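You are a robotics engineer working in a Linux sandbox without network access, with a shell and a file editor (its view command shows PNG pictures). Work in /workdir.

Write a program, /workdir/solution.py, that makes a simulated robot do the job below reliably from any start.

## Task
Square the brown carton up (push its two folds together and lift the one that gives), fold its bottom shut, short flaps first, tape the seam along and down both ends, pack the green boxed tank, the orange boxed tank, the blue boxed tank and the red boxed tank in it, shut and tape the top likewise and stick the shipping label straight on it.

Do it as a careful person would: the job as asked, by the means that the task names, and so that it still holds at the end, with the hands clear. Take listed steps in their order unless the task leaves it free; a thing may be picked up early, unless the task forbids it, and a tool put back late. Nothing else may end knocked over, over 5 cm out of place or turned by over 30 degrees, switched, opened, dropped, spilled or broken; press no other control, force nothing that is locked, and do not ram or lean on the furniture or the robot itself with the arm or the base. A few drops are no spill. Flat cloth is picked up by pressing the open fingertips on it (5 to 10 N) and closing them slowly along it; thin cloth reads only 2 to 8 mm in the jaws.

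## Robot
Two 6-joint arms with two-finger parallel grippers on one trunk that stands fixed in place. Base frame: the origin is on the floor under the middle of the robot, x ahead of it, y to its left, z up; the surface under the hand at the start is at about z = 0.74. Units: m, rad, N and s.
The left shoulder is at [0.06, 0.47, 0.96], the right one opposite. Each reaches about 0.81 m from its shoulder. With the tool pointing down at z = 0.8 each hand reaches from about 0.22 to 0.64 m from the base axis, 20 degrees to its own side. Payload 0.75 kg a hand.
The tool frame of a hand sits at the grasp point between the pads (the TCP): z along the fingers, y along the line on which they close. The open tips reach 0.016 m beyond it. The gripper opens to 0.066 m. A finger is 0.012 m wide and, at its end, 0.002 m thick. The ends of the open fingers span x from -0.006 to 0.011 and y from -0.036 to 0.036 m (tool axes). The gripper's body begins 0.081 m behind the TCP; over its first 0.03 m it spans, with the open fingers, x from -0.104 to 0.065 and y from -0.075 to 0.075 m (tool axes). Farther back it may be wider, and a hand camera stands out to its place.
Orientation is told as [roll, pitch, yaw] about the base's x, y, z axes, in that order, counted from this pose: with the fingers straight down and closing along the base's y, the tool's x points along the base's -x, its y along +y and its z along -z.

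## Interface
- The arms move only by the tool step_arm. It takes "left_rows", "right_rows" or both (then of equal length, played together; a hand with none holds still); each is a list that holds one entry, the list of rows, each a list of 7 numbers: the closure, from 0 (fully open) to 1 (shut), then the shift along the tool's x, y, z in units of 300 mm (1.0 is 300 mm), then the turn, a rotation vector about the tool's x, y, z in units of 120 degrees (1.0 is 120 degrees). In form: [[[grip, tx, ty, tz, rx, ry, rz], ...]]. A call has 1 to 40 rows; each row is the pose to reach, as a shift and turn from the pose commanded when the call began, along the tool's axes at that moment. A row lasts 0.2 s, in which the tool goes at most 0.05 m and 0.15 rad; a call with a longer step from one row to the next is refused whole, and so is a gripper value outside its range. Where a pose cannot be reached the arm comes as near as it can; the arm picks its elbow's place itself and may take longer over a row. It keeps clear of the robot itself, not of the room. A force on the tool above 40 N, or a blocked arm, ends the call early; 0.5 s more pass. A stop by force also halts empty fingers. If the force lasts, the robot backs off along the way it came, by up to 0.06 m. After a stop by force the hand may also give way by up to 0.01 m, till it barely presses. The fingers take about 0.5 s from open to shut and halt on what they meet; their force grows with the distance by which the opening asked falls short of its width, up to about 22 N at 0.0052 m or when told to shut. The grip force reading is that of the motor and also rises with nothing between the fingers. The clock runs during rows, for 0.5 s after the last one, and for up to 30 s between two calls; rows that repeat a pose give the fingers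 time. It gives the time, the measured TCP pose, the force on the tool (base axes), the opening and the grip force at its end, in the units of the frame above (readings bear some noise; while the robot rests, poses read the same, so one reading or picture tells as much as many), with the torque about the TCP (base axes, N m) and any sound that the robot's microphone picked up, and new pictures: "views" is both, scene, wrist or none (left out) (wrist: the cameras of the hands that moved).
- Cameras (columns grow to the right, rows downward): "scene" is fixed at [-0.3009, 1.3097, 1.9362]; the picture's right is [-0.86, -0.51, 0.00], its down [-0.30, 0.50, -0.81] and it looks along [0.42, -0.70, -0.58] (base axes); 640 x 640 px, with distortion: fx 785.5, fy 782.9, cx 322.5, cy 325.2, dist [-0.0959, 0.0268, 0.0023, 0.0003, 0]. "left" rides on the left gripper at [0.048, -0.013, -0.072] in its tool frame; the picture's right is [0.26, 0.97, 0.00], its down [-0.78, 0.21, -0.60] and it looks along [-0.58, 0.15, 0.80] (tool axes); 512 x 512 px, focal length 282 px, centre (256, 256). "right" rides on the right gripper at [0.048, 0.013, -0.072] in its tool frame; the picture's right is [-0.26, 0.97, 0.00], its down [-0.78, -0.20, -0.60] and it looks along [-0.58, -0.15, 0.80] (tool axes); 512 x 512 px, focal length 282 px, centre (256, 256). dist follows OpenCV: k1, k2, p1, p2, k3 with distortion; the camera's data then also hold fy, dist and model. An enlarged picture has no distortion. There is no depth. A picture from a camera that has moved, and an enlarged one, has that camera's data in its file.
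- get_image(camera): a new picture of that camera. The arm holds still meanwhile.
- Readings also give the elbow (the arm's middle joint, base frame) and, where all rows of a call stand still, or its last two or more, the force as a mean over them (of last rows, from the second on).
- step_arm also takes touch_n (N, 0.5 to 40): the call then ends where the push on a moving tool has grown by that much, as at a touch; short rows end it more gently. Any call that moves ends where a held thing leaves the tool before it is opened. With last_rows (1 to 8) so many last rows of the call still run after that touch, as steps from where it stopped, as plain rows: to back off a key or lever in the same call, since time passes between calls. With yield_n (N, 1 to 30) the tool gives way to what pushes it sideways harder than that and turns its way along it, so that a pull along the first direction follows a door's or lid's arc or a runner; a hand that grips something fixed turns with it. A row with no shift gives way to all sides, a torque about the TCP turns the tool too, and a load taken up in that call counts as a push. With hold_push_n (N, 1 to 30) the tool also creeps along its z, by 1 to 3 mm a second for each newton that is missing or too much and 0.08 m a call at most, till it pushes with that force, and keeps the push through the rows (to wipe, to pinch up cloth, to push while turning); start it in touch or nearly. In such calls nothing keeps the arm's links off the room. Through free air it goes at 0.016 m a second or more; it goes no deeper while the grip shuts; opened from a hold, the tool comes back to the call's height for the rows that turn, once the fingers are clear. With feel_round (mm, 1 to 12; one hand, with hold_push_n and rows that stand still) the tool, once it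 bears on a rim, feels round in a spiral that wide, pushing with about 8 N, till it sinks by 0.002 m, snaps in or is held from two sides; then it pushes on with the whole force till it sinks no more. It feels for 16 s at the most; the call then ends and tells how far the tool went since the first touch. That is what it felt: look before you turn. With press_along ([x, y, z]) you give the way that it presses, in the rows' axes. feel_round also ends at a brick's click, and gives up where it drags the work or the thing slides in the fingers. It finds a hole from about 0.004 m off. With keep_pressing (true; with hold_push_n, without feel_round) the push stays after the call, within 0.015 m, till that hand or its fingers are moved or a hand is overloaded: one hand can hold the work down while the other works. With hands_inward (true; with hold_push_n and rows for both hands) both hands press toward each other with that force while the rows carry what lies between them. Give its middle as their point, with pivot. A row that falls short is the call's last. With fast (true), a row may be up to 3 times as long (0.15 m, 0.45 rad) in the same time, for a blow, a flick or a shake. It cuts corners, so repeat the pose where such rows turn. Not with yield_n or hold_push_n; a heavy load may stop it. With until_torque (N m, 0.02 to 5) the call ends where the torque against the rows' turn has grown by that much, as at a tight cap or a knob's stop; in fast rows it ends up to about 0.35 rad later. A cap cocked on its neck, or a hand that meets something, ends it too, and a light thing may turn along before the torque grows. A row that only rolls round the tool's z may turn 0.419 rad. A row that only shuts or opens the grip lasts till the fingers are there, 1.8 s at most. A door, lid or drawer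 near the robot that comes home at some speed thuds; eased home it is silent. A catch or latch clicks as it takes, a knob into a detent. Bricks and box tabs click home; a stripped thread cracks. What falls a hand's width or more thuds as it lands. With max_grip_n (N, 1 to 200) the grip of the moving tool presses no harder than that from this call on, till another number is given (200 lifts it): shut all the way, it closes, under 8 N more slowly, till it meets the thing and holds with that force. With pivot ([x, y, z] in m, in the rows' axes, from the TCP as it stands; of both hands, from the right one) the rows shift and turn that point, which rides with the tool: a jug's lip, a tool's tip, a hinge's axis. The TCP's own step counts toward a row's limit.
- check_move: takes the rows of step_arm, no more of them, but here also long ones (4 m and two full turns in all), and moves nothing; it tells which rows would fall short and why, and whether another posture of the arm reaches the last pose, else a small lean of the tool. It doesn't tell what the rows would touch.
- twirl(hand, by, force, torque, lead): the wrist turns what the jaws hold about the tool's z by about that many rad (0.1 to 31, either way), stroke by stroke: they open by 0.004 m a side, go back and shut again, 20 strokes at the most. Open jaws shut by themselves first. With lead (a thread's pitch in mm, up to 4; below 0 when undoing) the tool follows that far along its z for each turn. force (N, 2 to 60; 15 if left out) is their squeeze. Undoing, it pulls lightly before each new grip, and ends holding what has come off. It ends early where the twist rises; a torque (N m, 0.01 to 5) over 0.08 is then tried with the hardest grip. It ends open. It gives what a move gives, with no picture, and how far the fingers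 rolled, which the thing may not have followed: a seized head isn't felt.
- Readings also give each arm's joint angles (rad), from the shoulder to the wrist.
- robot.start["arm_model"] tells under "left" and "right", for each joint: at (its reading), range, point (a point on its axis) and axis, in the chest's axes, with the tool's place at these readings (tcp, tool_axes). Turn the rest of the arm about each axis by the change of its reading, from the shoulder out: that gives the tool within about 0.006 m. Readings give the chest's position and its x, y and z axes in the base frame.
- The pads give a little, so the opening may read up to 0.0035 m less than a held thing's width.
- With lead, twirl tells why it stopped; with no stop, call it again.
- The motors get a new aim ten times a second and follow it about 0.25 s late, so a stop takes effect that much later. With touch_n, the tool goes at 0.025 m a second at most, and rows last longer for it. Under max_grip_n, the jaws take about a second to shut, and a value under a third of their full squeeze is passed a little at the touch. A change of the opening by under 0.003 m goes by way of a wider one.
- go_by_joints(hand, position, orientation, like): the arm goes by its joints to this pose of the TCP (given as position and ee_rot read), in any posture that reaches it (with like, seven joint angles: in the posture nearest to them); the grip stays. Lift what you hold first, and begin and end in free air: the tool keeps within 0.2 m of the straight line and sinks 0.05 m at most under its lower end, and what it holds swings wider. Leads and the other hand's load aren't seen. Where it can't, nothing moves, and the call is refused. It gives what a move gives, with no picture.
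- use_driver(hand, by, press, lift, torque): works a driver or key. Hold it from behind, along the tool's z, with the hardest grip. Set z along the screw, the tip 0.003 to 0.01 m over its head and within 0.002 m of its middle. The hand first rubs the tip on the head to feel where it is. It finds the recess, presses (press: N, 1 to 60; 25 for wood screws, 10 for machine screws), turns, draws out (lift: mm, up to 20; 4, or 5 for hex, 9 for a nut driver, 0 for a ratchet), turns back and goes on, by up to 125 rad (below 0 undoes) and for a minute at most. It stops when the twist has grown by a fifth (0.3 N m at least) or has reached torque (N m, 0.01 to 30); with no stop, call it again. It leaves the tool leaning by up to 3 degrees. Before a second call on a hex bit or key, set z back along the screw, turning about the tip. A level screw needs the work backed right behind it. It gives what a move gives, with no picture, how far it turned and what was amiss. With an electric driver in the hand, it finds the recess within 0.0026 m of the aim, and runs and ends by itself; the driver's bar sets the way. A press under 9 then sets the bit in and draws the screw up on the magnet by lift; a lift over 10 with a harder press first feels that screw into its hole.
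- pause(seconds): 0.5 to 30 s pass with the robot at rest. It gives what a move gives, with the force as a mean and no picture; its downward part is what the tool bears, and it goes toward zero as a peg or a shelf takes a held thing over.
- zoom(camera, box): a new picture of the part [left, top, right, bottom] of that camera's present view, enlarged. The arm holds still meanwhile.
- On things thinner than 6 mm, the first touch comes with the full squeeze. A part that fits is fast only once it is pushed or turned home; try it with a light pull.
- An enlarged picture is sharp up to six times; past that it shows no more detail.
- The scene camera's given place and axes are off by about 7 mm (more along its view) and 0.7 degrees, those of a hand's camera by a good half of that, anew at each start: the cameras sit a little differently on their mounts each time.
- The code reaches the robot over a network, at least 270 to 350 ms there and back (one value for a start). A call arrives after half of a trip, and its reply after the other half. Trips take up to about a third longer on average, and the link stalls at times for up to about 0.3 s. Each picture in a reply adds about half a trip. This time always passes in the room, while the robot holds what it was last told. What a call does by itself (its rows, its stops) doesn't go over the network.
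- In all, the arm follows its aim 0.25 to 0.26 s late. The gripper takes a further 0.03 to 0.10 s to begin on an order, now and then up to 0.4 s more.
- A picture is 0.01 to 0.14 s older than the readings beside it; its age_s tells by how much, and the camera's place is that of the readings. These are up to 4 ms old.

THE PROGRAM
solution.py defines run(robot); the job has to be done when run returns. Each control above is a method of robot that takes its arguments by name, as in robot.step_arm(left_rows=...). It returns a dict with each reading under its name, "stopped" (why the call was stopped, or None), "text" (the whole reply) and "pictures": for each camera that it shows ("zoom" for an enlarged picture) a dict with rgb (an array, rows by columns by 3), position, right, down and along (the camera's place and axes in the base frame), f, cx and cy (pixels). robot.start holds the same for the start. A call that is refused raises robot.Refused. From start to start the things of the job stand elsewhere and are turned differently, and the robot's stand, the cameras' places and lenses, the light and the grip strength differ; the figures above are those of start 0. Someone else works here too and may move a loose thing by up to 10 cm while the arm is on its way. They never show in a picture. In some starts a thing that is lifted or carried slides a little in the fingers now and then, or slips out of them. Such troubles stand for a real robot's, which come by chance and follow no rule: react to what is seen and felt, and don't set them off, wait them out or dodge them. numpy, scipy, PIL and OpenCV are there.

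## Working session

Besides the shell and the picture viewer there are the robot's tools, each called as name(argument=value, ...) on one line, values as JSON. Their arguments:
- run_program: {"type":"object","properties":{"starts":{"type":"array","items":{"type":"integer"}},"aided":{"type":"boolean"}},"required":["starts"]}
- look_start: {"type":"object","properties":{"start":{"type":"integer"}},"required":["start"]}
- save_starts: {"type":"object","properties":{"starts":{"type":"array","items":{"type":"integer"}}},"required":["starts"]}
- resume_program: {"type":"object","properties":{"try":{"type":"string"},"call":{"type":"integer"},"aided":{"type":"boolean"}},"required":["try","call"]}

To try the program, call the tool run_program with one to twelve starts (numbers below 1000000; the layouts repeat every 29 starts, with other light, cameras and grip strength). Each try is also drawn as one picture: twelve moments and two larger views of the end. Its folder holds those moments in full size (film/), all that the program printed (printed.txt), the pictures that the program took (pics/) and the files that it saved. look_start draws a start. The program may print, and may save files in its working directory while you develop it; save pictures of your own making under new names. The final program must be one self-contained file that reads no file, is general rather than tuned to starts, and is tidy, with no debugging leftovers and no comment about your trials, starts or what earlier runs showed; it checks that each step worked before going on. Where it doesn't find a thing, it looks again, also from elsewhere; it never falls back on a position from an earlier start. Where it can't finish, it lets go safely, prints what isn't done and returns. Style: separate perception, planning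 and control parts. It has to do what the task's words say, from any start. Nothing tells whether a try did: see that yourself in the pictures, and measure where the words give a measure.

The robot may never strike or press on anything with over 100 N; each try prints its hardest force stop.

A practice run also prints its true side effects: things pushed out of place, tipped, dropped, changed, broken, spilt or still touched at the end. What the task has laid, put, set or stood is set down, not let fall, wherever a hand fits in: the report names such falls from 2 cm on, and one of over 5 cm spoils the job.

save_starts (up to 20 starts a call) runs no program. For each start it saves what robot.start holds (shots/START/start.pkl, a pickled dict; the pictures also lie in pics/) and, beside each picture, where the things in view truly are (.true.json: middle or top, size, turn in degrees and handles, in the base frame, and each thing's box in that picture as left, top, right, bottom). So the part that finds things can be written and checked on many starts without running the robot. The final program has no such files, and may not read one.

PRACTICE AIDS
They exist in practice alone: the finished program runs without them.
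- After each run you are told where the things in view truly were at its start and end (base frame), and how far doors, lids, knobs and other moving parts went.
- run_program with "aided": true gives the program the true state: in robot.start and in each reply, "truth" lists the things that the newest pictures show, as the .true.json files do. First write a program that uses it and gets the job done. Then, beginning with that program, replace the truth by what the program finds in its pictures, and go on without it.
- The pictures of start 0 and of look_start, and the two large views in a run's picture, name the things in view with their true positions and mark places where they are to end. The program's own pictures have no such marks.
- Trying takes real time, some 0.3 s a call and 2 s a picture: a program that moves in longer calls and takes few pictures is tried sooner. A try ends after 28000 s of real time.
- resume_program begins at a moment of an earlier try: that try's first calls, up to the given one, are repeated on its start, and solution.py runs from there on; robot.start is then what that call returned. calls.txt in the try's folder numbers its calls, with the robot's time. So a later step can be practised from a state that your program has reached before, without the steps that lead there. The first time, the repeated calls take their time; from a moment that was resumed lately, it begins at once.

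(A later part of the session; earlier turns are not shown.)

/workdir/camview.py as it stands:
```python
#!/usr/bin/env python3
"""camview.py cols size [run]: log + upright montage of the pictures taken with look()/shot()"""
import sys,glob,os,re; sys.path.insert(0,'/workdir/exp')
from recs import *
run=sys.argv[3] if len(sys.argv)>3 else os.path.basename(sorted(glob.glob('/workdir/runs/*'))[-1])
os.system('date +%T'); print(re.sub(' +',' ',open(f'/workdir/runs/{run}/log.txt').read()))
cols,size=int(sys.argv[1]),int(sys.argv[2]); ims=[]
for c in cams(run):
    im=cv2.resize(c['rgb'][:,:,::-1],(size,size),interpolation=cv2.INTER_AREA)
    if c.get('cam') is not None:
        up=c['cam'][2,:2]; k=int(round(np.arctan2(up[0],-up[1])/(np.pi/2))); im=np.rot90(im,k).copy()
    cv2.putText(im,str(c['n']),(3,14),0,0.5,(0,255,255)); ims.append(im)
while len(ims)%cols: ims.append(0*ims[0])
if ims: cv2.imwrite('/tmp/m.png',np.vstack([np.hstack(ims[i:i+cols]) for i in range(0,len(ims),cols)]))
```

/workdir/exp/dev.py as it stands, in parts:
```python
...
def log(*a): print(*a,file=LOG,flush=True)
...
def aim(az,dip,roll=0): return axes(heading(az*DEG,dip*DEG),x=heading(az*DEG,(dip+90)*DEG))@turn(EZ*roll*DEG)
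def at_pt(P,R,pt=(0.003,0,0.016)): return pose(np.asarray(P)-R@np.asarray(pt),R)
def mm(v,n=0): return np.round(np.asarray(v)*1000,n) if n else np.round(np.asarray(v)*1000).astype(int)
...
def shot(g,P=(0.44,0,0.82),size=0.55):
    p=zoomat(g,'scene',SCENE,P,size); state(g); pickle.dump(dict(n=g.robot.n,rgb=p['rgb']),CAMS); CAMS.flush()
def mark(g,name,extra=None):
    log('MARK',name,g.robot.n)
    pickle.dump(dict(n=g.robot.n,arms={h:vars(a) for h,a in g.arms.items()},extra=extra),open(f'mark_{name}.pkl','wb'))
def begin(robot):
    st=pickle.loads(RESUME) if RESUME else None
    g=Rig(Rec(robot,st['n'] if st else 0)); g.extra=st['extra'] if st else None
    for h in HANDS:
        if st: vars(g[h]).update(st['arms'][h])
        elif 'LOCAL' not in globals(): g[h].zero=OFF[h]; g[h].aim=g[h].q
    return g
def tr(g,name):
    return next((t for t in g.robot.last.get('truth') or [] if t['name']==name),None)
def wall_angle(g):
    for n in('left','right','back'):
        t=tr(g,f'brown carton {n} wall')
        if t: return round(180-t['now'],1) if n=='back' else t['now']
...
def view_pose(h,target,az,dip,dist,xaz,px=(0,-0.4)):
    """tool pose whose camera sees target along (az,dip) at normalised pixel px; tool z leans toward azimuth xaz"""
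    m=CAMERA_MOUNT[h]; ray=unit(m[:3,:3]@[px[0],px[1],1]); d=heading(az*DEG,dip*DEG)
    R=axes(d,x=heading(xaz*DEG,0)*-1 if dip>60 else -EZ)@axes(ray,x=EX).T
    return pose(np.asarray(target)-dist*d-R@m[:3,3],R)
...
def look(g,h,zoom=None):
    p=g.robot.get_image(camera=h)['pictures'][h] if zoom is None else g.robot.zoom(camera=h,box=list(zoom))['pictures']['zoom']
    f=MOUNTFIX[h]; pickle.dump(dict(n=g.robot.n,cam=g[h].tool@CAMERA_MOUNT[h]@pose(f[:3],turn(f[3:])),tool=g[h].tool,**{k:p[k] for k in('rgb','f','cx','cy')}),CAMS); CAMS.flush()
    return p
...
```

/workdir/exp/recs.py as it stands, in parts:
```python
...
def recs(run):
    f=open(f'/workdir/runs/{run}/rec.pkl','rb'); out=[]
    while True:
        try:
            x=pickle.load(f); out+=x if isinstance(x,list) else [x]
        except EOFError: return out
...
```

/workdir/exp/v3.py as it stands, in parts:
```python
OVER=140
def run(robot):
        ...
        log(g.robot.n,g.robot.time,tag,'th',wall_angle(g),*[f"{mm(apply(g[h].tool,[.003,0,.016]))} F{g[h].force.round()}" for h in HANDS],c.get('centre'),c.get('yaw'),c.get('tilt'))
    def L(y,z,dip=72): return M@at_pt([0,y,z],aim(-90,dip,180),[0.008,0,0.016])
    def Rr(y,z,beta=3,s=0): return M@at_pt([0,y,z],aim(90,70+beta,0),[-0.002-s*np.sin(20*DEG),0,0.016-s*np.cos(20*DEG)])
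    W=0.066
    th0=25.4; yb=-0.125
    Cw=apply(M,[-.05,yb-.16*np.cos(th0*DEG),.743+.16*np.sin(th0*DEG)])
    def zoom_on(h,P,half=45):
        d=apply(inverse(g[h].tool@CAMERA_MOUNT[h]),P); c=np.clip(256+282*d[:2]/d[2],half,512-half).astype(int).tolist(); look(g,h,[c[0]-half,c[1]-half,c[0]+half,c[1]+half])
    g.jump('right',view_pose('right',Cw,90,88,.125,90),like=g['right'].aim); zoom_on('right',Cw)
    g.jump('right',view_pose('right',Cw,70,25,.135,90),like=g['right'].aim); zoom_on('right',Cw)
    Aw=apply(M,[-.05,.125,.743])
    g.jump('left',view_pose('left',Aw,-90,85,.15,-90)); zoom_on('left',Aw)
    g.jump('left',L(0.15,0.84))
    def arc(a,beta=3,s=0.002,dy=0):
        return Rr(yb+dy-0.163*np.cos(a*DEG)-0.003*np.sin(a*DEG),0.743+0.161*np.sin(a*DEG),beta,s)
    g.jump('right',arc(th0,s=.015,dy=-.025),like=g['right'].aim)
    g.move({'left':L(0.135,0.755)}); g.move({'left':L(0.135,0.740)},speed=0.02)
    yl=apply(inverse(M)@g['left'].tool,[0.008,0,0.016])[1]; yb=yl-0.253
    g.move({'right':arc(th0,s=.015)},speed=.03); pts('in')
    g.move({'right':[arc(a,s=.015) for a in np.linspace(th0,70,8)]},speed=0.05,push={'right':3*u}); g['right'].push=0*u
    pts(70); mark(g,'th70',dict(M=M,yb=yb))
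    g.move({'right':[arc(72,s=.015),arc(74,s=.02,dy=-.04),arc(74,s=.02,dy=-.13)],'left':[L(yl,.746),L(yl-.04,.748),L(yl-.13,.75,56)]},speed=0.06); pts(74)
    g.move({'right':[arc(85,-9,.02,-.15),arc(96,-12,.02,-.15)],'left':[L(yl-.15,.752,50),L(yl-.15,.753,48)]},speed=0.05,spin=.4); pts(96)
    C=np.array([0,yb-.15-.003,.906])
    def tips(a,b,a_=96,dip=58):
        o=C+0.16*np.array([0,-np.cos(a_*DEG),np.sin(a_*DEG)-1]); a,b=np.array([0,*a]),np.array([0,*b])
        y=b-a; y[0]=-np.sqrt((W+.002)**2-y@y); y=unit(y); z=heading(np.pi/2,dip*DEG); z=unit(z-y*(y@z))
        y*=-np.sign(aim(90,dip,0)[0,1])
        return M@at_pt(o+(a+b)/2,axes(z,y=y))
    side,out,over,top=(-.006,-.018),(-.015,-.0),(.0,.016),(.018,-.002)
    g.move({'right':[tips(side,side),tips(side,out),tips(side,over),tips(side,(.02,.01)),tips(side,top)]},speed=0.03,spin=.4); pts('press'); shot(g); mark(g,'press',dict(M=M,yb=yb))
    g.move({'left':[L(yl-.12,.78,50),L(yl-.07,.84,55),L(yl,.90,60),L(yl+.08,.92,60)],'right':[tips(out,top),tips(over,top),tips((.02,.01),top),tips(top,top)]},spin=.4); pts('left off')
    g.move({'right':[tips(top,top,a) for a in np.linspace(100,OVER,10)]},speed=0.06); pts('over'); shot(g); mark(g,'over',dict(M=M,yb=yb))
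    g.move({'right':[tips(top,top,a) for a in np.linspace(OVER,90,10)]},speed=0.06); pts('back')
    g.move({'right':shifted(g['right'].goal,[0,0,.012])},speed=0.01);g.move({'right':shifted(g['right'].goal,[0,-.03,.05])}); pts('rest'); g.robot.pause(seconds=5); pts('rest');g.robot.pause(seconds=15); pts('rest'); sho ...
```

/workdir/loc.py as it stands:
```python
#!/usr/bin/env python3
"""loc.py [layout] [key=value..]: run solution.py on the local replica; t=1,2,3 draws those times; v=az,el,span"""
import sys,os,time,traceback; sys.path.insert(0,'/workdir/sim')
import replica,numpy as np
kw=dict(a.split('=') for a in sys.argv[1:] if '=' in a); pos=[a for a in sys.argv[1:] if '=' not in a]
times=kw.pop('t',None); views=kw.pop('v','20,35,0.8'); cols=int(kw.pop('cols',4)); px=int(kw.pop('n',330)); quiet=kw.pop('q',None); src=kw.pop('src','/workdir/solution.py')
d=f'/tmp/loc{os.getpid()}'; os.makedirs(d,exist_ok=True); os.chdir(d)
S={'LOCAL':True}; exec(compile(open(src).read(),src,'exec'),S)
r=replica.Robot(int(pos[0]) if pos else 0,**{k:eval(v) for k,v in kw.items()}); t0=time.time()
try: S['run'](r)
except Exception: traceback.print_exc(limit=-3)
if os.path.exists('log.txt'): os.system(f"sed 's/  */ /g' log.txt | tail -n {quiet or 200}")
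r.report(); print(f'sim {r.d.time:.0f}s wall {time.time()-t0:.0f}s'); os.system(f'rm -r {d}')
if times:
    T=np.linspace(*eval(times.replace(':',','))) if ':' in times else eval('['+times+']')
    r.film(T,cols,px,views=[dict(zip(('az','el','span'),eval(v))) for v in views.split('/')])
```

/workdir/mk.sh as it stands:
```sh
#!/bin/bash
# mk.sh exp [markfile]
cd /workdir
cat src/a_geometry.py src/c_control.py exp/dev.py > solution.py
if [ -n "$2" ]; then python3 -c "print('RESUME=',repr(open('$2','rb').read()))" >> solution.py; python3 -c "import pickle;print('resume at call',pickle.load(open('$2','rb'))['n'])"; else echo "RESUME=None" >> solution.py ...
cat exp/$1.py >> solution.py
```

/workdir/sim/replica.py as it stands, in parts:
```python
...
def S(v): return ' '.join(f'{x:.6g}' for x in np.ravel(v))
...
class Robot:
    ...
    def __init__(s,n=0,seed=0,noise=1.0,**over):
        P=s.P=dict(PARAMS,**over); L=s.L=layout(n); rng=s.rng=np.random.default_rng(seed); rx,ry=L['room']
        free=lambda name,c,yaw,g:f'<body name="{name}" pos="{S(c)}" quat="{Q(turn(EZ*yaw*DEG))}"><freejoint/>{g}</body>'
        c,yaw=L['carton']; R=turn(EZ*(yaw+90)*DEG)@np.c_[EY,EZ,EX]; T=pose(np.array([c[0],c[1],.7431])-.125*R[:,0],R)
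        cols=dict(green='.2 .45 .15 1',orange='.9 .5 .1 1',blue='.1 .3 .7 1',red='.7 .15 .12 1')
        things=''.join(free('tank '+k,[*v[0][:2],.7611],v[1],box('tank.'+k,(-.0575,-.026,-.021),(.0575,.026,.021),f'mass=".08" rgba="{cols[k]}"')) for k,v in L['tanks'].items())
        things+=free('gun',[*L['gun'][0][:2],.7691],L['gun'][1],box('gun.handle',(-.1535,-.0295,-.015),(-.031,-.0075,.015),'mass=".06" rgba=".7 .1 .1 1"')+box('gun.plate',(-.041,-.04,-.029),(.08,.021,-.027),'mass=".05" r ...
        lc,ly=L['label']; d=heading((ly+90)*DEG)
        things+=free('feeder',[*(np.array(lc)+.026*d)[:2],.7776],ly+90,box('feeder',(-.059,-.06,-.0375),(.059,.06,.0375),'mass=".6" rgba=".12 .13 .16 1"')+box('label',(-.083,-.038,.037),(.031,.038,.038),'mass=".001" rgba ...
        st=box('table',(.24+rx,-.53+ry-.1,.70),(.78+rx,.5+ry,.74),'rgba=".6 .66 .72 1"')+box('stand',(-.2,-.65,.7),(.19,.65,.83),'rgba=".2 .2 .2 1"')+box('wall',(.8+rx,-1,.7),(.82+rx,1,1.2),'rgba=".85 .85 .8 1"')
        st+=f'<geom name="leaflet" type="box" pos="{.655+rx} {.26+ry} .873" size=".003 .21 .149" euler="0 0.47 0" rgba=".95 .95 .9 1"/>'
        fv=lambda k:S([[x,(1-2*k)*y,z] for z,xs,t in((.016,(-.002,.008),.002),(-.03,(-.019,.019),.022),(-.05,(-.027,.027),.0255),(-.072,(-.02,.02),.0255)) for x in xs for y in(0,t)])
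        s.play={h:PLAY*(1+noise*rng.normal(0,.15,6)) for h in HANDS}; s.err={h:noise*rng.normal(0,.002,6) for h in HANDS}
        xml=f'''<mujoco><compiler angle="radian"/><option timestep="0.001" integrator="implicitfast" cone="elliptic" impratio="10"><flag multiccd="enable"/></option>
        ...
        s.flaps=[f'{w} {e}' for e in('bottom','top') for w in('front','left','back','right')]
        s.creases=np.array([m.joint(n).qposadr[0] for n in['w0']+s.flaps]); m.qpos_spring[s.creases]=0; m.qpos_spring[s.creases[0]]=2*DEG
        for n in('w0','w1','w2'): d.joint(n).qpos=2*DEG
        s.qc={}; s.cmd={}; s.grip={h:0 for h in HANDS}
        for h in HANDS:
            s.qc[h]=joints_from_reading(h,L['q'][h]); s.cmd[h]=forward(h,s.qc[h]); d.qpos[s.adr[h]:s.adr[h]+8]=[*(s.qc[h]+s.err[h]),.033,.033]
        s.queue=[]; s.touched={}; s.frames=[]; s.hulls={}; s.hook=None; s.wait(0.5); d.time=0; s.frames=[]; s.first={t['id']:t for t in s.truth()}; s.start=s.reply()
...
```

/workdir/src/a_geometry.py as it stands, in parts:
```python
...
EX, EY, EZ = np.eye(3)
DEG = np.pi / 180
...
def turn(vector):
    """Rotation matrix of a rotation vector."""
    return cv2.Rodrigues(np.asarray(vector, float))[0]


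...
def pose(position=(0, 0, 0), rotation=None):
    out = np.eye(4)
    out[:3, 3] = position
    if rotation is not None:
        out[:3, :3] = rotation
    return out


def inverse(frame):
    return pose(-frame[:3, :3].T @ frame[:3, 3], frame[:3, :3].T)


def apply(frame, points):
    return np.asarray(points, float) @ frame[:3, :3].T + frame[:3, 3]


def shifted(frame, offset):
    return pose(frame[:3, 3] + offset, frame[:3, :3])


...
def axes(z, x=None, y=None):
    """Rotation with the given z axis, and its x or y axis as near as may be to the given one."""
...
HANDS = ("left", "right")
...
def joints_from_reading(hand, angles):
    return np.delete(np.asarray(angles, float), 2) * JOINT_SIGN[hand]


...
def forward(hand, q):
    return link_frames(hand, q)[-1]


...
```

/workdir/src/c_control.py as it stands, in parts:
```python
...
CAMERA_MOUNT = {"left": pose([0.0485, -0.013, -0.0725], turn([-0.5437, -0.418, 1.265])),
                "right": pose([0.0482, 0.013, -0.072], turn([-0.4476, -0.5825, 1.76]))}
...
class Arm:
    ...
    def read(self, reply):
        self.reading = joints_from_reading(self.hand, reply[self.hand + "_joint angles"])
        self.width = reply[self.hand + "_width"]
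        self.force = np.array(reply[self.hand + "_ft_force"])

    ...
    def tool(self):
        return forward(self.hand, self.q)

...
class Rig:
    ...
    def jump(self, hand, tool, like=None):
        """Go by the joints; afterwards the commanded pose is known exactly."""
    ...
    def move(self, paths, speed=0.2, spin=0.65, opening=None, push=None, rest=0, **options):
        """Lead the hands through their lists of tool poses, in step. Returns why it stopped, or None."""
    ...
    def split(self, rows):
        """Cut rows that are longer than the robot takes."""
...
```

```bash
cd /workdir && python3 - <<'E'
s=open('sim/replica.py').read()
s=s.replace("T=pose(np.array([c[0],c[1],.7431])-.125*R[:,0],R)\n","""T=pose(np.array([c[0],c[1],.7431])-.125*R[:,0],R); th0=2*DEG
        if 'at' in P:   # x, y, yaw, turn about the long axis (0 lying, 90 bottom up, -90 upright), wall angle
            x,y,yaw,tip,th0=P['at']; th0*=DEG; R=turn(EZ*(yaw+90)*DEG)@turn(EY*tip*DEG)@np.c_[EY,EZ,EX]
            T=pose(np.array([x,y,{0:.7431,90:.8701,-90:.7936}[tip]])-.125*R[:,0]-(tip!=0)*.08*R[:,1],R)
""")
s=s.replace("""m.qpos_spring[s.creases[0]]=2*DEG
        for n in('w0','w1','w2'): d.joint(n).qpos=2*DEG
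""","""m.qpos_spring[s.creases[0]]=th0+(.085*np.cos(th0)/P['kwall'] if 'at' in P and P['at'][3]==0 else 0)
        for n in('w0','w1','w2'): d.joint(n).qpos=th0
        for i,(n,a) in enumerate(zip(s.flaps,P.get('flaps',[]))):
            d.joint(n).qpos=a*DEG; m.qpos_spring[s.creases[i+1]]=a*DEG
            if i<P.get('taped',0): m.joint(n).stiffness=30
""")
s=s.replace("s.qc[h]=joints_from_reading(h,L['q'][h]);","s.qc[h]=P['q0'][h] if 'q0' in P else joints_from_reading(h,L['q'][h]);")
open('sim/replica.py','w').write(s)
s=open('loc.py').read()
s=s.replace("r=replica.Robot(int(pos[0]) if pos else 0,**{k:eval(v) for k,v in kw.items()})","kw={k:eval(v) for k,v in kw.items()}\nif S.get('RESUME'): kw['q0']={h:a['aim'] for h,a in S['pickle'].loads(S['RESUME'])['arms'].items()}\nr=replica.Robot(int(pos[0]) if pos else 0,**kw)")
open('loc.py','w').write(s)
s=open('exp/dev.py').read()
s=s.replace("""        if st: vars(g[h]).update(st['arms'][h])
        elif 'LOCAL' not in globals(): g[h]""","""        if 'LOCAL' in globals(): continue
        if st: vars(g[h]).update(st['arms'][h])
        else: g[h]""")
open('exp/dev.py','w').write(s)
E
./mk.sh v3 runs/024_start0/mark_rest.pkl; ./loc.py 0 'at=(.45,-.022,-89,0,25.4)' kwall=.35 keep=.55 | grep -v '^ \[\|MARK' | cut -c1-250
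```

```text
resume at call 24
35 16.6 in th 26.8 [447 120 741] F[-16. 12. 10.] [ 455 -293 797] F[-14. -5. 6.] [0.443, -0.017, 0.741] -91 0
36 20.0 70 th 72.6 [447 120 740] F[-16. 12. 10.] [ 454 -198 881] F[-15. -10. 2.] [0.444, -0.016, 0.744] -90 2
37 23.2 74 th 69.7 [454 -1 741] F[-16. 18. 6.] [ 456 -325 876] F[16. 2. -2.] [0.452, -0.135, 0.748] -90 5
38 25.2 96 th 95.5 [454 -24 744] F[ 13. -10. -5.] [ 457 -279 882] F[-15. -6. 4.] [0.452, -0.157, 0.749] -89 4
39 29.5 press th 93.5 [452 -24 743] F[11. -8. -5.] [ 461 -273 902] F[17. 1. 4.] [0.448, -0.158, 0.746] -90 3
41 33.3 left off th 42.3 [448 202 918] F[16. -6. -0.] [ 455 -256 904] F[-16. -4. 2.] [0.443, -0.101, 0.741] -90 0
42 36.3 over th 38.2 [448 202 918] F[16. -6. -0.] [ 454 -152 848] F[-14. -9. 5.] [0.443, -0.088, 0.741] -89 0
44 39.5 back th 41.7 [448 202 918] F[16. -6. -0.] [ 455 -274 903] F[16. 4. -3.] [0.443, -0.088, 0.741] -89 0
46 43.0 rest th 42.0 [448 202 918] F[16. -6. -0.] [ 455 -304 965] F[ 2. 0. -7.] [0.443, -0.088, 0.741] -89 0
47 48.1 rest th 42.0 [448 202 918] F[16. -6. -0.] [ 455 -304 965] F[ 2. 0. -7.] [0.443, -0.088, 0.741] -89 0
48 63.1 rest th 42.0 [448 202 918] F[16. -6. -0.] [ 455 -304 965] F[ 2. 0. -7.] [0.443, -0.088, 0.741] -89 0
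CONTACTS carton~gun.roll@0.5-35.8 left.finger1~table@14.2-24.2 left.finger0~table@17.3-20.5 feeder~gun.roller@22.6-23.7 feeder~gun.plate2@23.7-34.8
MOVED carton 68 gun 38 label 4
sim 63s wall 6s
```

```bash
cd /workdir && sed -i 's/dy=-.04/dy=-.01/; s/dy=-.13/dy=-.03/; s/yl-.04/yl-.01/; s/yl-.13/yl-.03/; s/,-.15)/,-.04)/g; s/yl-.15/yl-.04/g; s/yb-.15/yb-.04/; s/L(yl-.12,.78,50),L(yl-.07,.84,55),L(yl,.90,60),L(yl+.08,.92,60)/L(yl-.01,.77,50),L(yl+.04,.84,55),L(yl+.1,.90,60),L(yl+.17,.92,60)/; s/arc(th0,s=.015/arc(th0,s=.009/g; s/arc(a,s=.015)/arc(a,s=.009)/' exp/v3.py; ./mk.sh v3 runs/024_start0/mark_rest.pkl; for s in 0 1; do ./loc.py 0 'at=(.45,-.022,-89,0,25.4)' kwall=.35 keep=.55 seed=$s | grep -v '^ \[\|MARK' | cut -c1-250; done
```

```text
resume at call 24
35 16.6 in th 26.8 [447 120 741] F[-16. 12. 10.] [ 455 -292 802] F[-14. -5. 6.] [0.443, -0.017, 0.741] -91 0
36 20.0 70 th 72.6 [447 120 741] F[-16. 12. 10.] [ 454 -198 886] F[-15. -10. 2.] [0.444, -0.016, 0.744] -90 2
37 21.6 74 th 71.6 [449 95 744] F[ 4. -1. 4.] [ 457 -228 876] F[16. 6. -1.] [0.445, -0.04, 0.744] -91 1
38 23.6 96 th 97.4 [449 84 745] F[ 4. -1. 4.] [ 459 -170 882] F[-14. -10. 4.] [0.446, -0.05, 0.746] -91 2
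39 27.9 press th 95.1 [449 84 745] F[ 4. -1. 4.] [ 458 -161 902] F[16. 6. 4.] [0.446, -0.05, 0.747] -90 3
41 31.7 left off th 42.9 [447 292 918] F[16. -3. -1.] [ 453 -146 904] F[-16. -8. 1.] [0.445, 0.006, 0.741] -91 0
42 34.7 over th 38.4 [447 292 918] F[16. -2. -1.] [453 -42 849] F[-16. -14. 4.] [0.445, 0.022, 0.741] -90 0
44 37.9 back th 43.0 [446 292 918] F[16. -2. -1.] [ 453 -164 903] F[15. 8. -2.] [0.445, 0.022, 0.741] -90 0
46 41.4 rest th 43.2 [446 292 918] F[16. -2. -1.] [ 454 -194 966] F[ 1. 1. -7.] [0.445, 0.022, 0.741] -90 0
47 46.5 rest th 43.3 [446 292 918] F[16. -2. -1.] [ 454 -194 966] F[ 1. 1. -7.] [0.445, 0.022, 0.741] -90 0
48 61.5 rest th 43.3 [446 292 918] F[16. -2. -1.] [ 454 -194 966] F[ 1. 1. -7.] [0.445, 0.022, 0.741] -90 0
CONTACTS carton~gun.roll@0.5-16.2 left.finger1~table@14.2-17.3 left.finger0~table@17.3-20.5
MOVED carton 42
sim 62s wall 5s
35 16.6 in th 26.8 [447 120 741] F[-16. 12. 10.] [ 454 -292 802] F[-16. -5. 5.] [0.445, -0.018, 0.741] -91 0
36 20.0 70 th 71.2 [447 120 741] F[-16. 12. 10.] [ 453 -198 886] F[-16. -11. 1.] [0.445, -0.014, 0.744] -90 2
37 21.6 74 th 69.9 [450 95 744] F[ 3. -0. 5.] [ 457 -228 877] F[17. 6. -0.] [0.446, -0.038, 0.744] -91 1
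38 23.6 96 th 95.9 [450 84 746] F[ 2. -0. 5.] [ 459 -170 883] F[-15. -10. 4.] [0.447, -0.048, 0.746] -91 2
39 27.9 press th 93.5 [450 84 746] F[ 2. -0. 4.] [ 458 -162 902] F[17. 6. 4.] [0.448, -0.048, 0.747] -90 3
41 31.7 left off th 42.1 [446 291 917] F[17. -3. -2.] [ 453 -147 904] F[-17. -9. 1.] [0.444, -0.006, 0.741] -90 0
42 34.7 over th 38.4 [446 291 917] F[17. -3. -2.] [451 -42 848] F[-16. -14. 3.] [0.444, 0.006, 0.741] -89 0
44 37.9 back th 42.0 [446 291 917] F[16. -3. -2.] [ 454 -164 904] F[16. 8. -1.] [0.444, 0.006, 0.741] -89 0
46 41.4 rest th 42.3 [446 291 917] F[16. -3. -2.] [ 454 -194 965] F[-0. -0. -7.] [0.444, 0.006, 0.741] -89 0
47 46.5 rest th 42.3 [446 291 917] F[16. -3. -2.] [ 454 -194 965] F[-0. -0. -7.] [0.444, 0.006, 0.741] -89 0
48 61.5 rest th 42.3 [446 291 917] F[16. -3. -2.] [ 454 -194 965] F[-0. -0. -7.] [0.444, 0.006, 0.741] -89 0
CONTACTS carton~gun.roll@0.5-16.2 left.finger1~table@14.2-17.3 left.finger0~table@17.3-20.5
MOVED carton 27
sim 62s wall 6s
```

```bash
cd /workdir && cat >> exp/dev.py <<'E'
def zoom_on(g,h,P,half=45):
    d=apply(inverse(g[h].tool@CAMERA_MOUNT[h]),P); c=np.clip(256+282*d[:2]/d[2],half,512-half).astype(int).tolist(); look(g,h,[c[0]-half,c[1]-half,c[0]+half,c[1]+half])
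def pts(g,tag='',hs=HANDS):
    c=tr(g,'brown carton') or {}; f=lambda n:(lambda t:'-' if t is None else f"{t['now']:.0f}")(tr(g,f'brown carton {n} flap'))
    log(g.robot.n,f'{g.robot.time:.0f}s',tag,'th',wall_angle(g),'FLBR',' | '.join(' '.join(f(f'{w} {e}') for w in('front','left','back','right')) for e in('bottom','top')),mm(c.get('centre',[0])),c.get('yaw'),c.get('tilt'),*[f"{h[0]}{mm(apply(g[h].tool,[.003,0,.016]))} F{g[h].force.round().astype(int)}" for h in hs])
E
cat > exp/g1.py <<'E'
def run(robot):
    g=begin(robot); r=('right',)
    c=tr(g,'brown carton'); M=pose([*c['centre'][:2],0],turn(EZ*(c['yaw']+90)*DEG)); th=wall_angle(g)*DEG
    C=np.array([-.0505,-.125-.16*np.cos(th),.7445+.16*np.sin(th)]); Cw=apply(M,C)
    g.jump('right',view_pose('right',Cw,90,80,.14,90),like=g['right'].aim); zoom_on(g,'right',Cw)
    g.jump('right',view_pose('right',Cw,60,35,.15,90),like=g['right'].aim); zoom_on(g,'right',Cw)
    Aw=apply(M,[-.05,.125,.743])
    g.jump('left',view_pose('left',Aw,-90,75,.17,-90),like=g['left'].aim); zoom_on(g,'left',Aw)
    g.jump('left',at_pt([.3,.3,1.0],aim(-90,40,0)),like=g['left'].aim)
    def hold(H,phi,out=0.045,psi=30):
        d=np.array([np.cos(phi*DEG),0,-np.sin(phi*DEG)]); z=d*np.cos(psi*DEG)+EY*np.sin(psi*DEG)
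        return M@pose(H-d*.045-z*(out-.045),axes(z,x=-EY))
    H=C+[0,.105,0]
    g.move({'right':shifted(g['right'].goal,[0,0,.05])},opening={'right':.026})
    g.jump('right',shifted(hold(H,12,.125),[0,0,.08]),like=g['right'].aim)
    g.move({'right':hold(H,12,.125)}); g.move({'right':hold(H-[0,0,.006],12)},speed=.06); pts(g,'in',r)
    g.move({},opening={'right':0},rest=3); pts(g,'shut',r); log(g['right'].width)
    for dz,phi,dy,dx in((.03,12,0,0),(.07,25,.03,-.02),(.12,50,.05,.0),(.16,90,.05,.05),(.16,105,.05,.05)):
        g.move({'right':hold(H+[dx,dy,dz],phi)},speed=.08,spin=.4); pts(g,phi,r)
    shot(g,(.42,-.05,.9),.6); mark(g,'hang',dict(M=M,H=H))
    for z in(.945,.921):
        g.move({'right':hold(np.r_[(H+[.05,.05,0])[:2],z],90)},speed=.05,spin=.4); pts(g,z,r)
    shot(g,(.42,-.05,.9),.6); mark(g,'stood',dict(M=M,H=H))
E
./mk.sh g1 runs/024_start0/mark_rest.pkl; ./loc.py 0 'at=(.45,-.022,-89,0,25.4)' kwall=.35 keep=.55 t=2,5,14,17,22,25,29,34 v=60,25,0.8| grep -v '^ \[\|MARK' | cut -c1-250
```

```text
resume at call 24
 STOP 34 the force on the tool passed its limit
35 16s in th 22.7 FLBR -0 1 4 -3 | -0 1 3 -2 [453 -7 743] -88 1 r[ 363 -179 832] F[-23 -22 57]
 STOP 36 the force on the tool passed its limit
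36 18s shut th 25.0 FLBR 0 1 2 -1 | 0 1 2 -1 [453 -8 741] -88 0 r[ 363 -179 831] F[ 1 1 13]
-0.0011
37 19s 12 th 25.2 FLBR 0 1 2 -1 | 0 1 2 -1 [453 -8 741] -88 0 r[ 374 -178 854] F[ -1 -1 -13]
38 20s 25 th 25.3 FLBR 0 1 2 -1 | 0 1 2 -1 [453 -8 741] -88 0 r[ 355 -149 900] F[ 1 -1 -13]
39 23s 50 th 25.4 FLBR 0 1 2 -1 | 0 1 2 -1 [453 -8 741] -88 0 r[ 381 -128 960] F[ 0 3 -10]
40 26s 90 th 25.4 FLBR 0 1 2 -1 | 0 1 2 -1 [453 -8 741] -88 0 r[ 505 -223 988] F[-18 -10 -4]
41 27s 105 th 25.4 FLBR 0 1 2 -1 | 0 1 2 -1 [453 -8 741] -88 0 r[ 522 -247 975] F[-24 -12 -6]
43 29s 0.945 th 25.4 FLBR 0 1 2 -1 | 0 1 2 -1 [453 -8 741] -88 0 r[ 501 -223 952] F[17 10 2]
44 30s 0.921 th 25.4 FLBR 0 1 2 -1 | 0 1 2 -1 [453 -8 741] -88 0 r[ 499 -223 929] F[-1 -1 6]
CONTACTS carton~gun.roll@0.5-16.7 right.rail~stand@13.1-13.1 right.wrist~stand@15.8-18.2 right~WHIRL@21.6-22.0 right~LIMIT5@22.0-29.5
MOVED carton 12
sim 30s wall 3s
```

View /tmp/m.png

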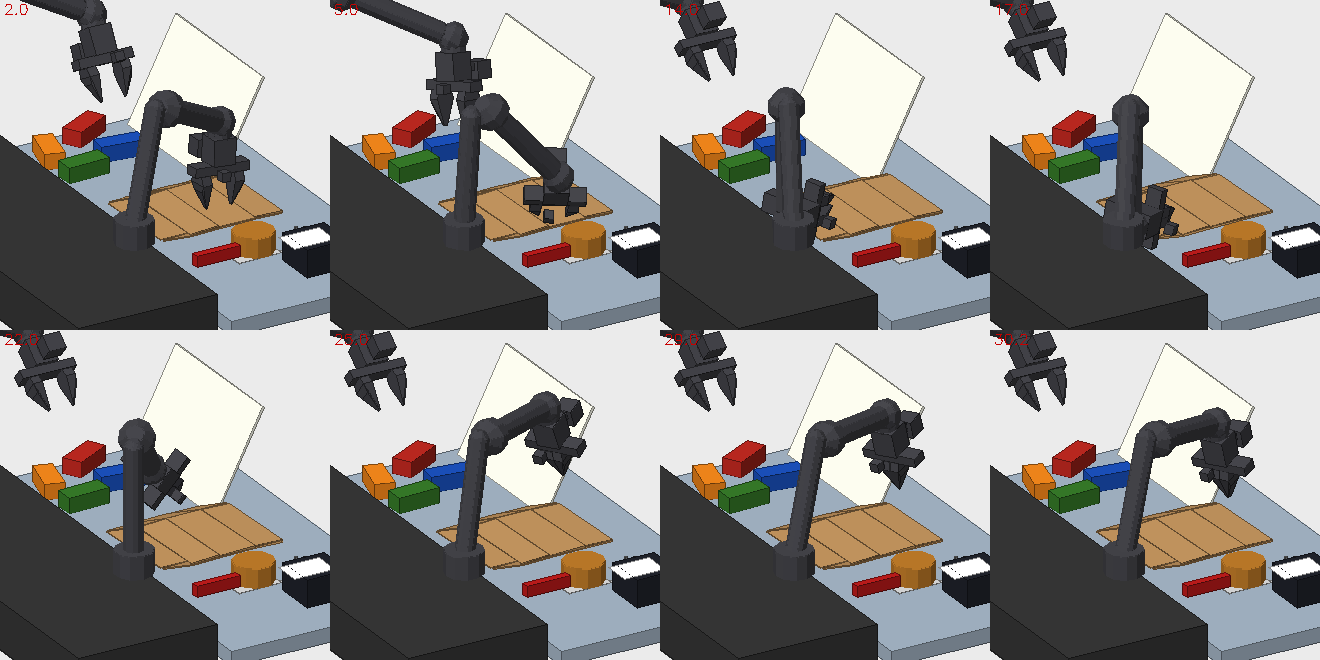

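```bash
cd /workdir && python3 - <<'E'
s=open('exp/v3.py').read()
s=s.replace("spin=.4); pts('press'); shot(g);","spin=.4); g.move({'right':g['right'].goal},push={'right':-10*EZ}); pts('press');")
s=s.replace("for a in np.linspace(100,OVER,10)]},speed=0.06)","for a in np.linspace(100,110,3)]},speed=0.06); pts(110)\n    g.move({'right':[tips(top,top,a) for a in np.linspace(112,OVER,10)]},speed=0.06,push={'right':0*u})")
s=s.replace("view_pose('right',Cw,90,88,.125,90)","view_pose('right',Cw,90,80,.14,90)").replace("view_pose('right',Cw,70,25,.135,90)","view_pose('right',Cw,60,35,.15,90)").replace("view_pose('left',Aw,-90,85,.15,-90))","view_pose('left',Aw,-90,75,.17,-90),like=g['left'].aim)")
s=s.replace("g.jump('left',L(0.15,0.84))","g.move({'left':shifted(g['left'].goal,[0,0,.1])}); g.jump('left',L(0.15,0.90))")
s=s.replace("    g.jump('right',arc(th0,s=.009,dy=-.025),like=g['right'].aim)","    g.move({'right':[shifted(arc(th0,s=.009,dy=-.025),[0,0,.04]),arc(th0,s=.009,dy=-.025)]})")
open('exp/v3.py','w').write(s)
E
./mk.sh v3 runs/024_start0/mark_rest.pkl; for s in 0 1; do ./loc.py 0 'at=(.45,-.022,-89,0,25.4)' kwall=.35 keep=.55 seed=$s | grep -v '^ \[\|MARK' | cut -c1-250 | tail -n 11; done
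```

```text
resume at call 24
41 30.9 press th 94.6 [450 85 745] F[ 4. -1. 3.] [ 457 -160 902] F[15. 6. 13.] [0.456, -0.048, 0.746] -88 2
42 34.7 left off th 91.7 [447 292 918] F[16. -3. -1.] [ 460 -151 909] F[-14. -9. 15.] [0.455, -0.048, 0.742] -88 0
43 36.3 110 th 108.0 [447 292 918] F[16. -3. -1.] [ 458 -106 902] F[-13. -8. 14.] [0.454, -0.048, 0.742] -88 0
44 38.6 over th 138.1 [447 292 918] F[16. -2. -1.] [454 -36 857] F[-14. -12. 7.] [0.453, -0.048, 0.742] -88 1
46 41.8 back th 87.6 [446 292 918] F[16. -2. -1.] [ 457 -165 909] F[16. 7. 3.] [0.451, -0.051, 0.742] -88 0
48 45.2 rest th 71.2 [446 292 918] F[16. -2. -1.] [ 454 -194 966] F[ 1. 1. -7.] [0.451, -0.051, 0.741] -88 0
49 50.4 rest th 71.5 [446 292 918] F[16. -2. -1.] [ 454 -194 966] F[ 1. 1. -7.] [0.451, -0.051, 0.741] -88 0
50 65.4 rest th 71.5 [446 292 918] F[16. -2. -1.] [ 454 -194 966] F[ 1. 1. -7.] [0.451, -0.051, 0.741] -88 0
CONTACTS carton~gun.roll@0.5-18.2 left.finger1~table@16.2-22.5
MOVED carton 31
sim 65s wall 5s
41 30.9 press th 93.0 [451 85 745] F[ 2. -0. 4.] [ 455 -160 901] F[16. 6. 13.] [0.456, -0.046, 0.747] -88 3
42 34.7 left off th 89.4 [446 291 917] F[17. -3. -2.] [ 462 -152 909] F[-15. -10. 14.] [0.455, -0.046, 0.742] -87 0
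43 36.3 110 th 106.3 [446 291 917] F[17. -3. -2.] [ 458 -106 902] F[-14. -9. 14.] [0.454, -0.045, 0.742] -87 1
44 38.6 over th 137.8 [446 291 917] F[17. -3. -2.] [453 -35 857] F[-16. -12. 6.] [0.452, -0.049, 0.742] -87 0
46 41.8 back th 86.4 [446 291 917] F[16. -3. -2.] [ 458 -165 909] F[17. 8. 2.] [0.451, -0.05, 0.742] -87 0
48 45.2 rest th 71.0 [446 291 917] F[16. -3. -2.] [ 454 -194 965] F[-0. -0. -7.] [0.451, -0.05, 0.741] -87 0
49 50.4 rest th 71.2 [446 291 917] F[16. -3. -2.] [ 454 -194 965] F[-0. -0. -7.] [0.451, -0.05, 0.741] -87 0
50 65.4 rest th 71.2 [446 291 917] F[16. -3. -2.] [ 454 -194 965] F[-0. -0. -7.] [0.451, -0.05, 0.741] -87 0
CONTACTS carton~gun.roll@0.5-18.2 left.finger1~table@16.2-22.5
MOVED carton 30
sim 65s wall 5s
```

resume_program(try="024_start0", call=24, aided=true)

```text
start 0: the program ran to its end; ended at 139 s after 27 calls; force stops 2, the hardest at 44 N; side effects: none; picture: runs/026_start0/film.png
truly, at the start (base frame, m): brown carton middle [0.44, 0.07, 0.742], turned -90.0 degrees; boxed tank middle [0.35, 0.275, 0.761], turned 3.0 degrees; brown carton inside top [0.395, 0.07, 0.823], turned -90.0 degrees; boxed tank middle [0.32, 0.394, 0.761], turned 75.0 degrees; boxed tank middle [0.482, 0.33, 0.761], turned 173.0 degrees; boxed tank middle [0.459, 0.461, 0.761], turned 29.0 degrees; shipping label middle [0.555, -0.45, 0.815], turned -90.0 degrees; brown carton back bottom flap middle [0.349, -0.09, 0.751], turned to 0.0 degrees (shut 90.0, open 0.0); brown carton front bottom flap middle [0.349, 0.07, 0.742], turned to 0.0 degrees (shut 90.0, open 0.0); brown carton left bottom flap middle [0.353, 0.115, 0.748], turned to 0.0 degrees (shut 90.0, open 0.0); brown carton back wall middle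 [0.44, -0.09, 0.751], turned to 178.0 degrees (shut 90.0, open 0.0); brown carton left wall middle [0.44, 0.115, 0.748], turned to 2.0 degrees (shut 90.0, open 0.0); brown carton back top flap middle [0.531, -0.09, 0.751], turned to 0.0 degrees (shut 90.0, open 0.0); brown carton front top flap middle [0.531, 0.07, 0.742], turned to 0.0 degrees (shut 90.0, open 0.0); brown carton left top flap middle [0.527, 0.115, 0.748], turned to 0.0 degrees (shut 90.0, open 0.0); spray mask middle [0.375, 0.62, 0.754], turned -89.0 degrees
truly, at the end (base frame, m): brown carton middle [0.45, 0.112, 0.742], turned -77.0 degrees; boxed tank middle [0.352, 0.287, 0.761], turned 12.0 degrees; brown carton inside top [0.406, 0.103, 0.823], turned -77.0 degrees; boxed tank middle [0.32, 0.394, 0.761], turned 75.0 degrees; boxed tank middle [0.482, 0.33, 0.761], turned 173.0 degrees; boxed tank middle [0.459, 0.461, 0.761], turned 29.0 degrees; shipping label middle [0.555, -0.45, 0.815], turned -90.0 degrees; brown carton left top flap middle [0.524, 0.182, 0.777], turned to -0.6 degrees (shut 90.0, open 0.0); brown carton left wall middle [0.438, 0.163, 0.776], turned to 22.8 degrees (shut 90.0, open 0.0); brown carton left bottom flap middle [0.353, 0.144, 0.776], turned to -0.0 degrees (shut 90.0, open 0.0); brown carton right bottom flap middle [0.408, -0.101, 0.774], turned to 1.1 degrees (shut 90.0, open 0.0); brown carton back bottom flap middle [0.393, -0.052, 0.808], turned to 0.0 degrees (shut 90.0, open 0.0); brown carton right wall middle [0.493, -0.083, 0.773], turned to 22.8 degrees (shut 90.0, open 0.0); brown carton back wall middle [0.482, -0.032, 0.808], turned to 157.2 degrees (shut 90.0, open 0.0); red tape gun middle [0.458, -0.324, 0.769], turned 0.0 degrees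; leaflet middle [0.704, 0.264, 0.873], turned -90.0 degrees
truly, parts that move: brown carton back bottom flap turns from 90 (shut) to 0 (open) degrees: 0 at the start, 0 to 0 on the way, 0 at the end; brown carton front bottom flap turns from 90 (shut) to 0 (open) degrees: 0 at the start, 0 to 0.6 on the way, 0.6 at the end; brown carton left bottom flap turns from 90 (shut) to 0 (open) degrees: 0 at the start, 0 to 0 on the way, -0 at the end; brown carton back wall turns from 90 (shut) to 0 (open) degrees: 178 at the start, 106.9 to 178 on the way, 157.2 at the end; brown carton left wall turns from 90 (shut) to 0 (open) degrees: 2 at the start, 2 to 73.1 on the way, 22.8 at the end; brown carton back top flap turns from 90 (shut) to 0 (open) degrees: 0 at the start, 0 to 0.2 on the way, 0.2 at the end; brown carton front top flap turns from 90 (shut) to 0 (open) degrees: 0 at the start, 0 to 1.4 on the way, 0.9 at the end; brown carton left top flap turns from 90 (shut) to 0 (open) degrees: 0 at the start, -0.6 to 0 on the way, -0.6 at the end
```

```bash
cd /workdir && ./camview.py 3 420 | cut -c1-170
```

```text
00:09:10
36 89.3 in th 25.1 [460 118 742] F[-5. 4. 5.] [ 466 -296 801] F[-5. -3. 2.] [0.463, -0.018, 0.742] -89.0 0
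37 92.8 70 th 73.1 [461 119 742] F[-4. 4. 6.] [ 467 -200 888] F[-5. -6. 2.] [0.464, -0.018, 0.743] -89.0 0
MARK th70 37
38 94.5 74 th 70.3 [466 99 744] F[1. 6. 3.] [ 469 -228 880] F[ 5. -1. 3.] [0.468, -0.038, 0.744] -89.0 1
39 96.5 96 th 61.0 [462 83 744] F[ 2. -0. 1.] [ 468 -170 882] F[-5. -3. 0.] [0.465, -0.043, 0.798] -89.0 24
41 101.8 press th 60.0 [462 84 744] F[1. 1. 2.] [ 463 -169 888] F[ 3. -1. 2.] [0.455, -0.038, 0.813] -94.0 29
MARK press 41
42 105.7 left off th 22.8 [458 288 918] F[ 6. -1. -1.] [ 459 -151 886] F[-6. -4. 0.] [0.45, 0.112, 0.742] -77.0 0
43 107.4 110 th 22.8 [456 289 917] F[ 4. -1. -1.] [ 458 -116 876] F[-6. -4. 0.] [0.45, 0.112, 0.742] -77.0 0
44 109.6 over th 22.8 [456 289 917] F[ 4. -1. -0.] [461 -40 849] F[-6. -5. 0.] [0.45, 0.112, 0.742] -77.0 0
 [450 112 742] y-77.0 t0|Bb 0.0|Bt 0.2|backw 157.2|Fb 0.6|Ft 0.9|Lb -0.0|Lt -0.6|leftw 22.8|Rb 1.1|shipping label [ 555 -450 815] y-90.0 t0
MARK over 45
46 113.3 back th 22.8 [456 289 918] F[ 4. -1. -1.] [ 465 -163 901] F[ 6. 4. -1.] [0.45, 0.112, 0.742] -77.0 0
48 116.7 rest th 22.8 [456 289 918] F[ 3. -1. -1.] [ 465 -194 967] F[-0. -0. -3.] [0.45, 0.112, 0.742] -77.0 0
49 122.6 rest th 22.8 [456 289 918] F[ 3. -1. -1.] [ 465 -194 967] F[-0. -0. -3.] [0.45, 0.112, 0.742] -77.0 0
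50 138.4 rest th 22.8 [456 289 918] F[ 3. -1. -1.] [ 465 -194 967] F[-0. -0. -3.] [0.45, 0.112, 0.742] -77.0 0
 [450 112 742] y-77.0 t0|Bb 0.0|backw 157.2|Ft 0.9|Lb -0.0|Lt -0.6|leftw 22.8|Rb 1.1|red tape gun [ 458 -324 769] y0.0 t0|shipping label [ 555 -450 815] y-90.0 t0
MARK rest 51
```

View /tmp/m.png

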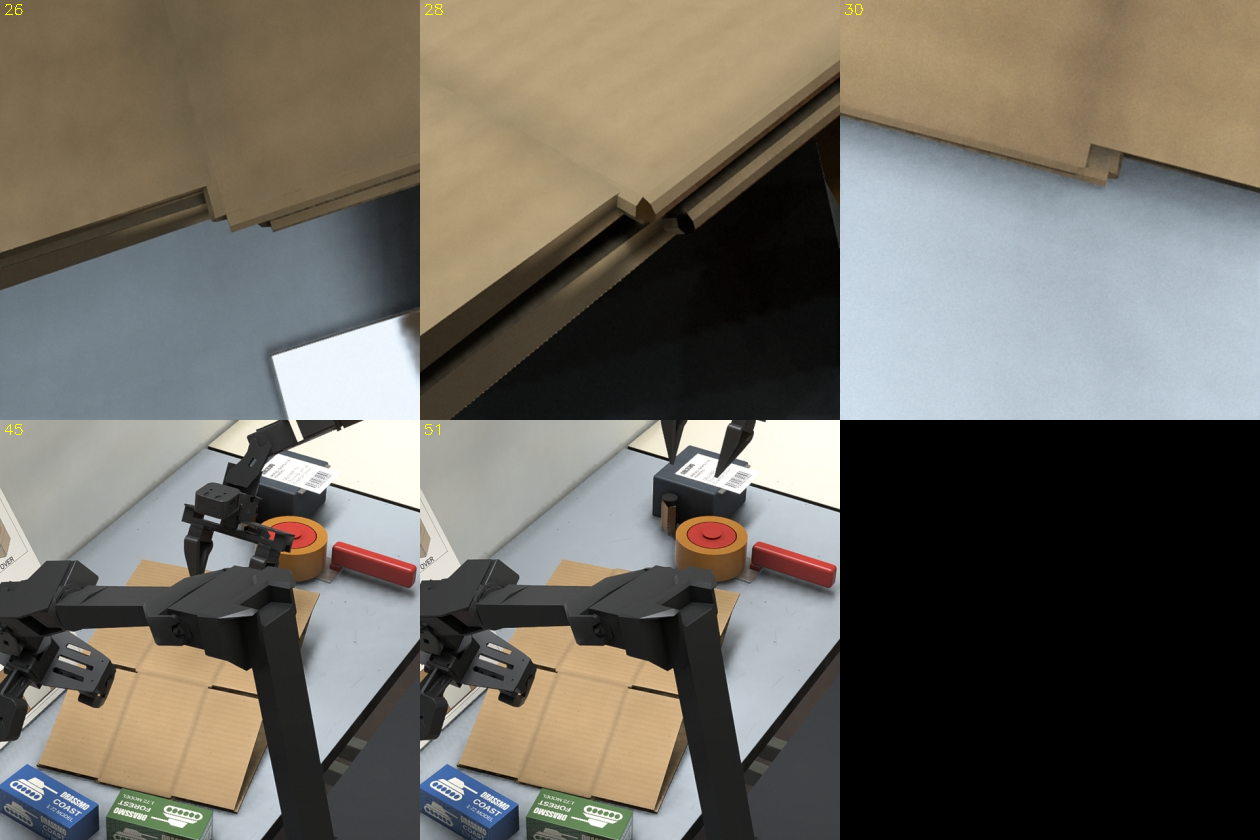

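```bash
cd /workdir && cat > /tmp/pop.py <<'E'
import sys; sys.path.insert(0,'/workdir/exp')
from recs import *
OFF={'left':np.array([0.0185,-0.0075,0.009,-0.022,0.0215,0.013]),'right':np.array([-0.0135,-0.003,0.004,0.02,0.019,0.025])}
for run in sys.argv[1:]:
    run,lo=run.split(':'); print(run)
    for r in recs(run+'_start0'):
        T={t['name']:t for t in r.get('truth') or []}
        if 'brown carton' not in T or r['call'] not in('step_arm','pause') or not eval(lo)[0]<=r['n']<=eval(lo)[1]: continue
        c=T['brown carton']; th=T.get('brown carton left wall',{}).get('now'); o=[]
        for h in HANDS:
            F=forward(h,joints_from_reading(h,r[h+'_joint angles'])+OFF[h]); p=apply(F,[.003,0,.016])
            o.append(f"{np.round(p[1:]*1000).astype(int)} d{np.degrees(np.arcsin(-F[2,2])):.0f} F{np.round(r[h+'_ft_force'][1:],1)}")
        print(' ',r['n'],r['time'],*o,'y',c['centre'][1],'t',c['tilt'],'th',th,'C',np.round([c['centre'][1]-.125-.16*np.cos(th*DEG),.743+.16*np.sin(th*DEG)],3))
E
python3 /tmp/pop.py 015:16,22 016:0,99 017:0,99 018:0,99 024:7,10| sed 's/  */ /g'
```

```text
015
 16 28.1 [223 743] d73 F[ 6.1 -1.7] [-65 892] d73 F[-10.2 0.8] y 0.045 t 1 th 100.3 C [-0.051 0.9 ]
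 17 30.5 [215 743] d73 F[ 2.3 -1.6] [-86 887] d73 F[ 3.5 -0.7] y 0.061 t 0 th 86.1 C [-0.075 0.903]
 18 33.5 [211 744] d72 F[ 0.5 -0.9] [-121 874] d73 F[ 4.4 -1.2] y 0.074 t 0 th 68.4 C [-0.11 0.892]
 19 36.5 [211 744] d72 F[ 0.9 -0.4] [-171 835] d72 F[ 3.5 -1.4] y 0.074 t 0 th 46.3 C [-0.162 0.859]
 20 40.4 [211 744] d72 F[ 0.4 -0.2] [-171 834] d73 F[ 1.8 -1.8] y 0.074 t 0 th 46.4 C [-0.161 0.859]
016Traceback (most recent call last):
  File "/tmp/pop.py", line 13, in <module>
    print(' ',r['n'],r['time'],*o,'y',c['centre'][1],'t',c['tilt'],'th',th,'C',np.round([c['centre'][1]-.125-.16*np.cos(th*DEG),.743+.16*np.sin(th*DEG)],3))
                                                                                                                        ~~^~~~
TypeError: unsupported operand type(s) for *: 'NoneType' and 'float'
```

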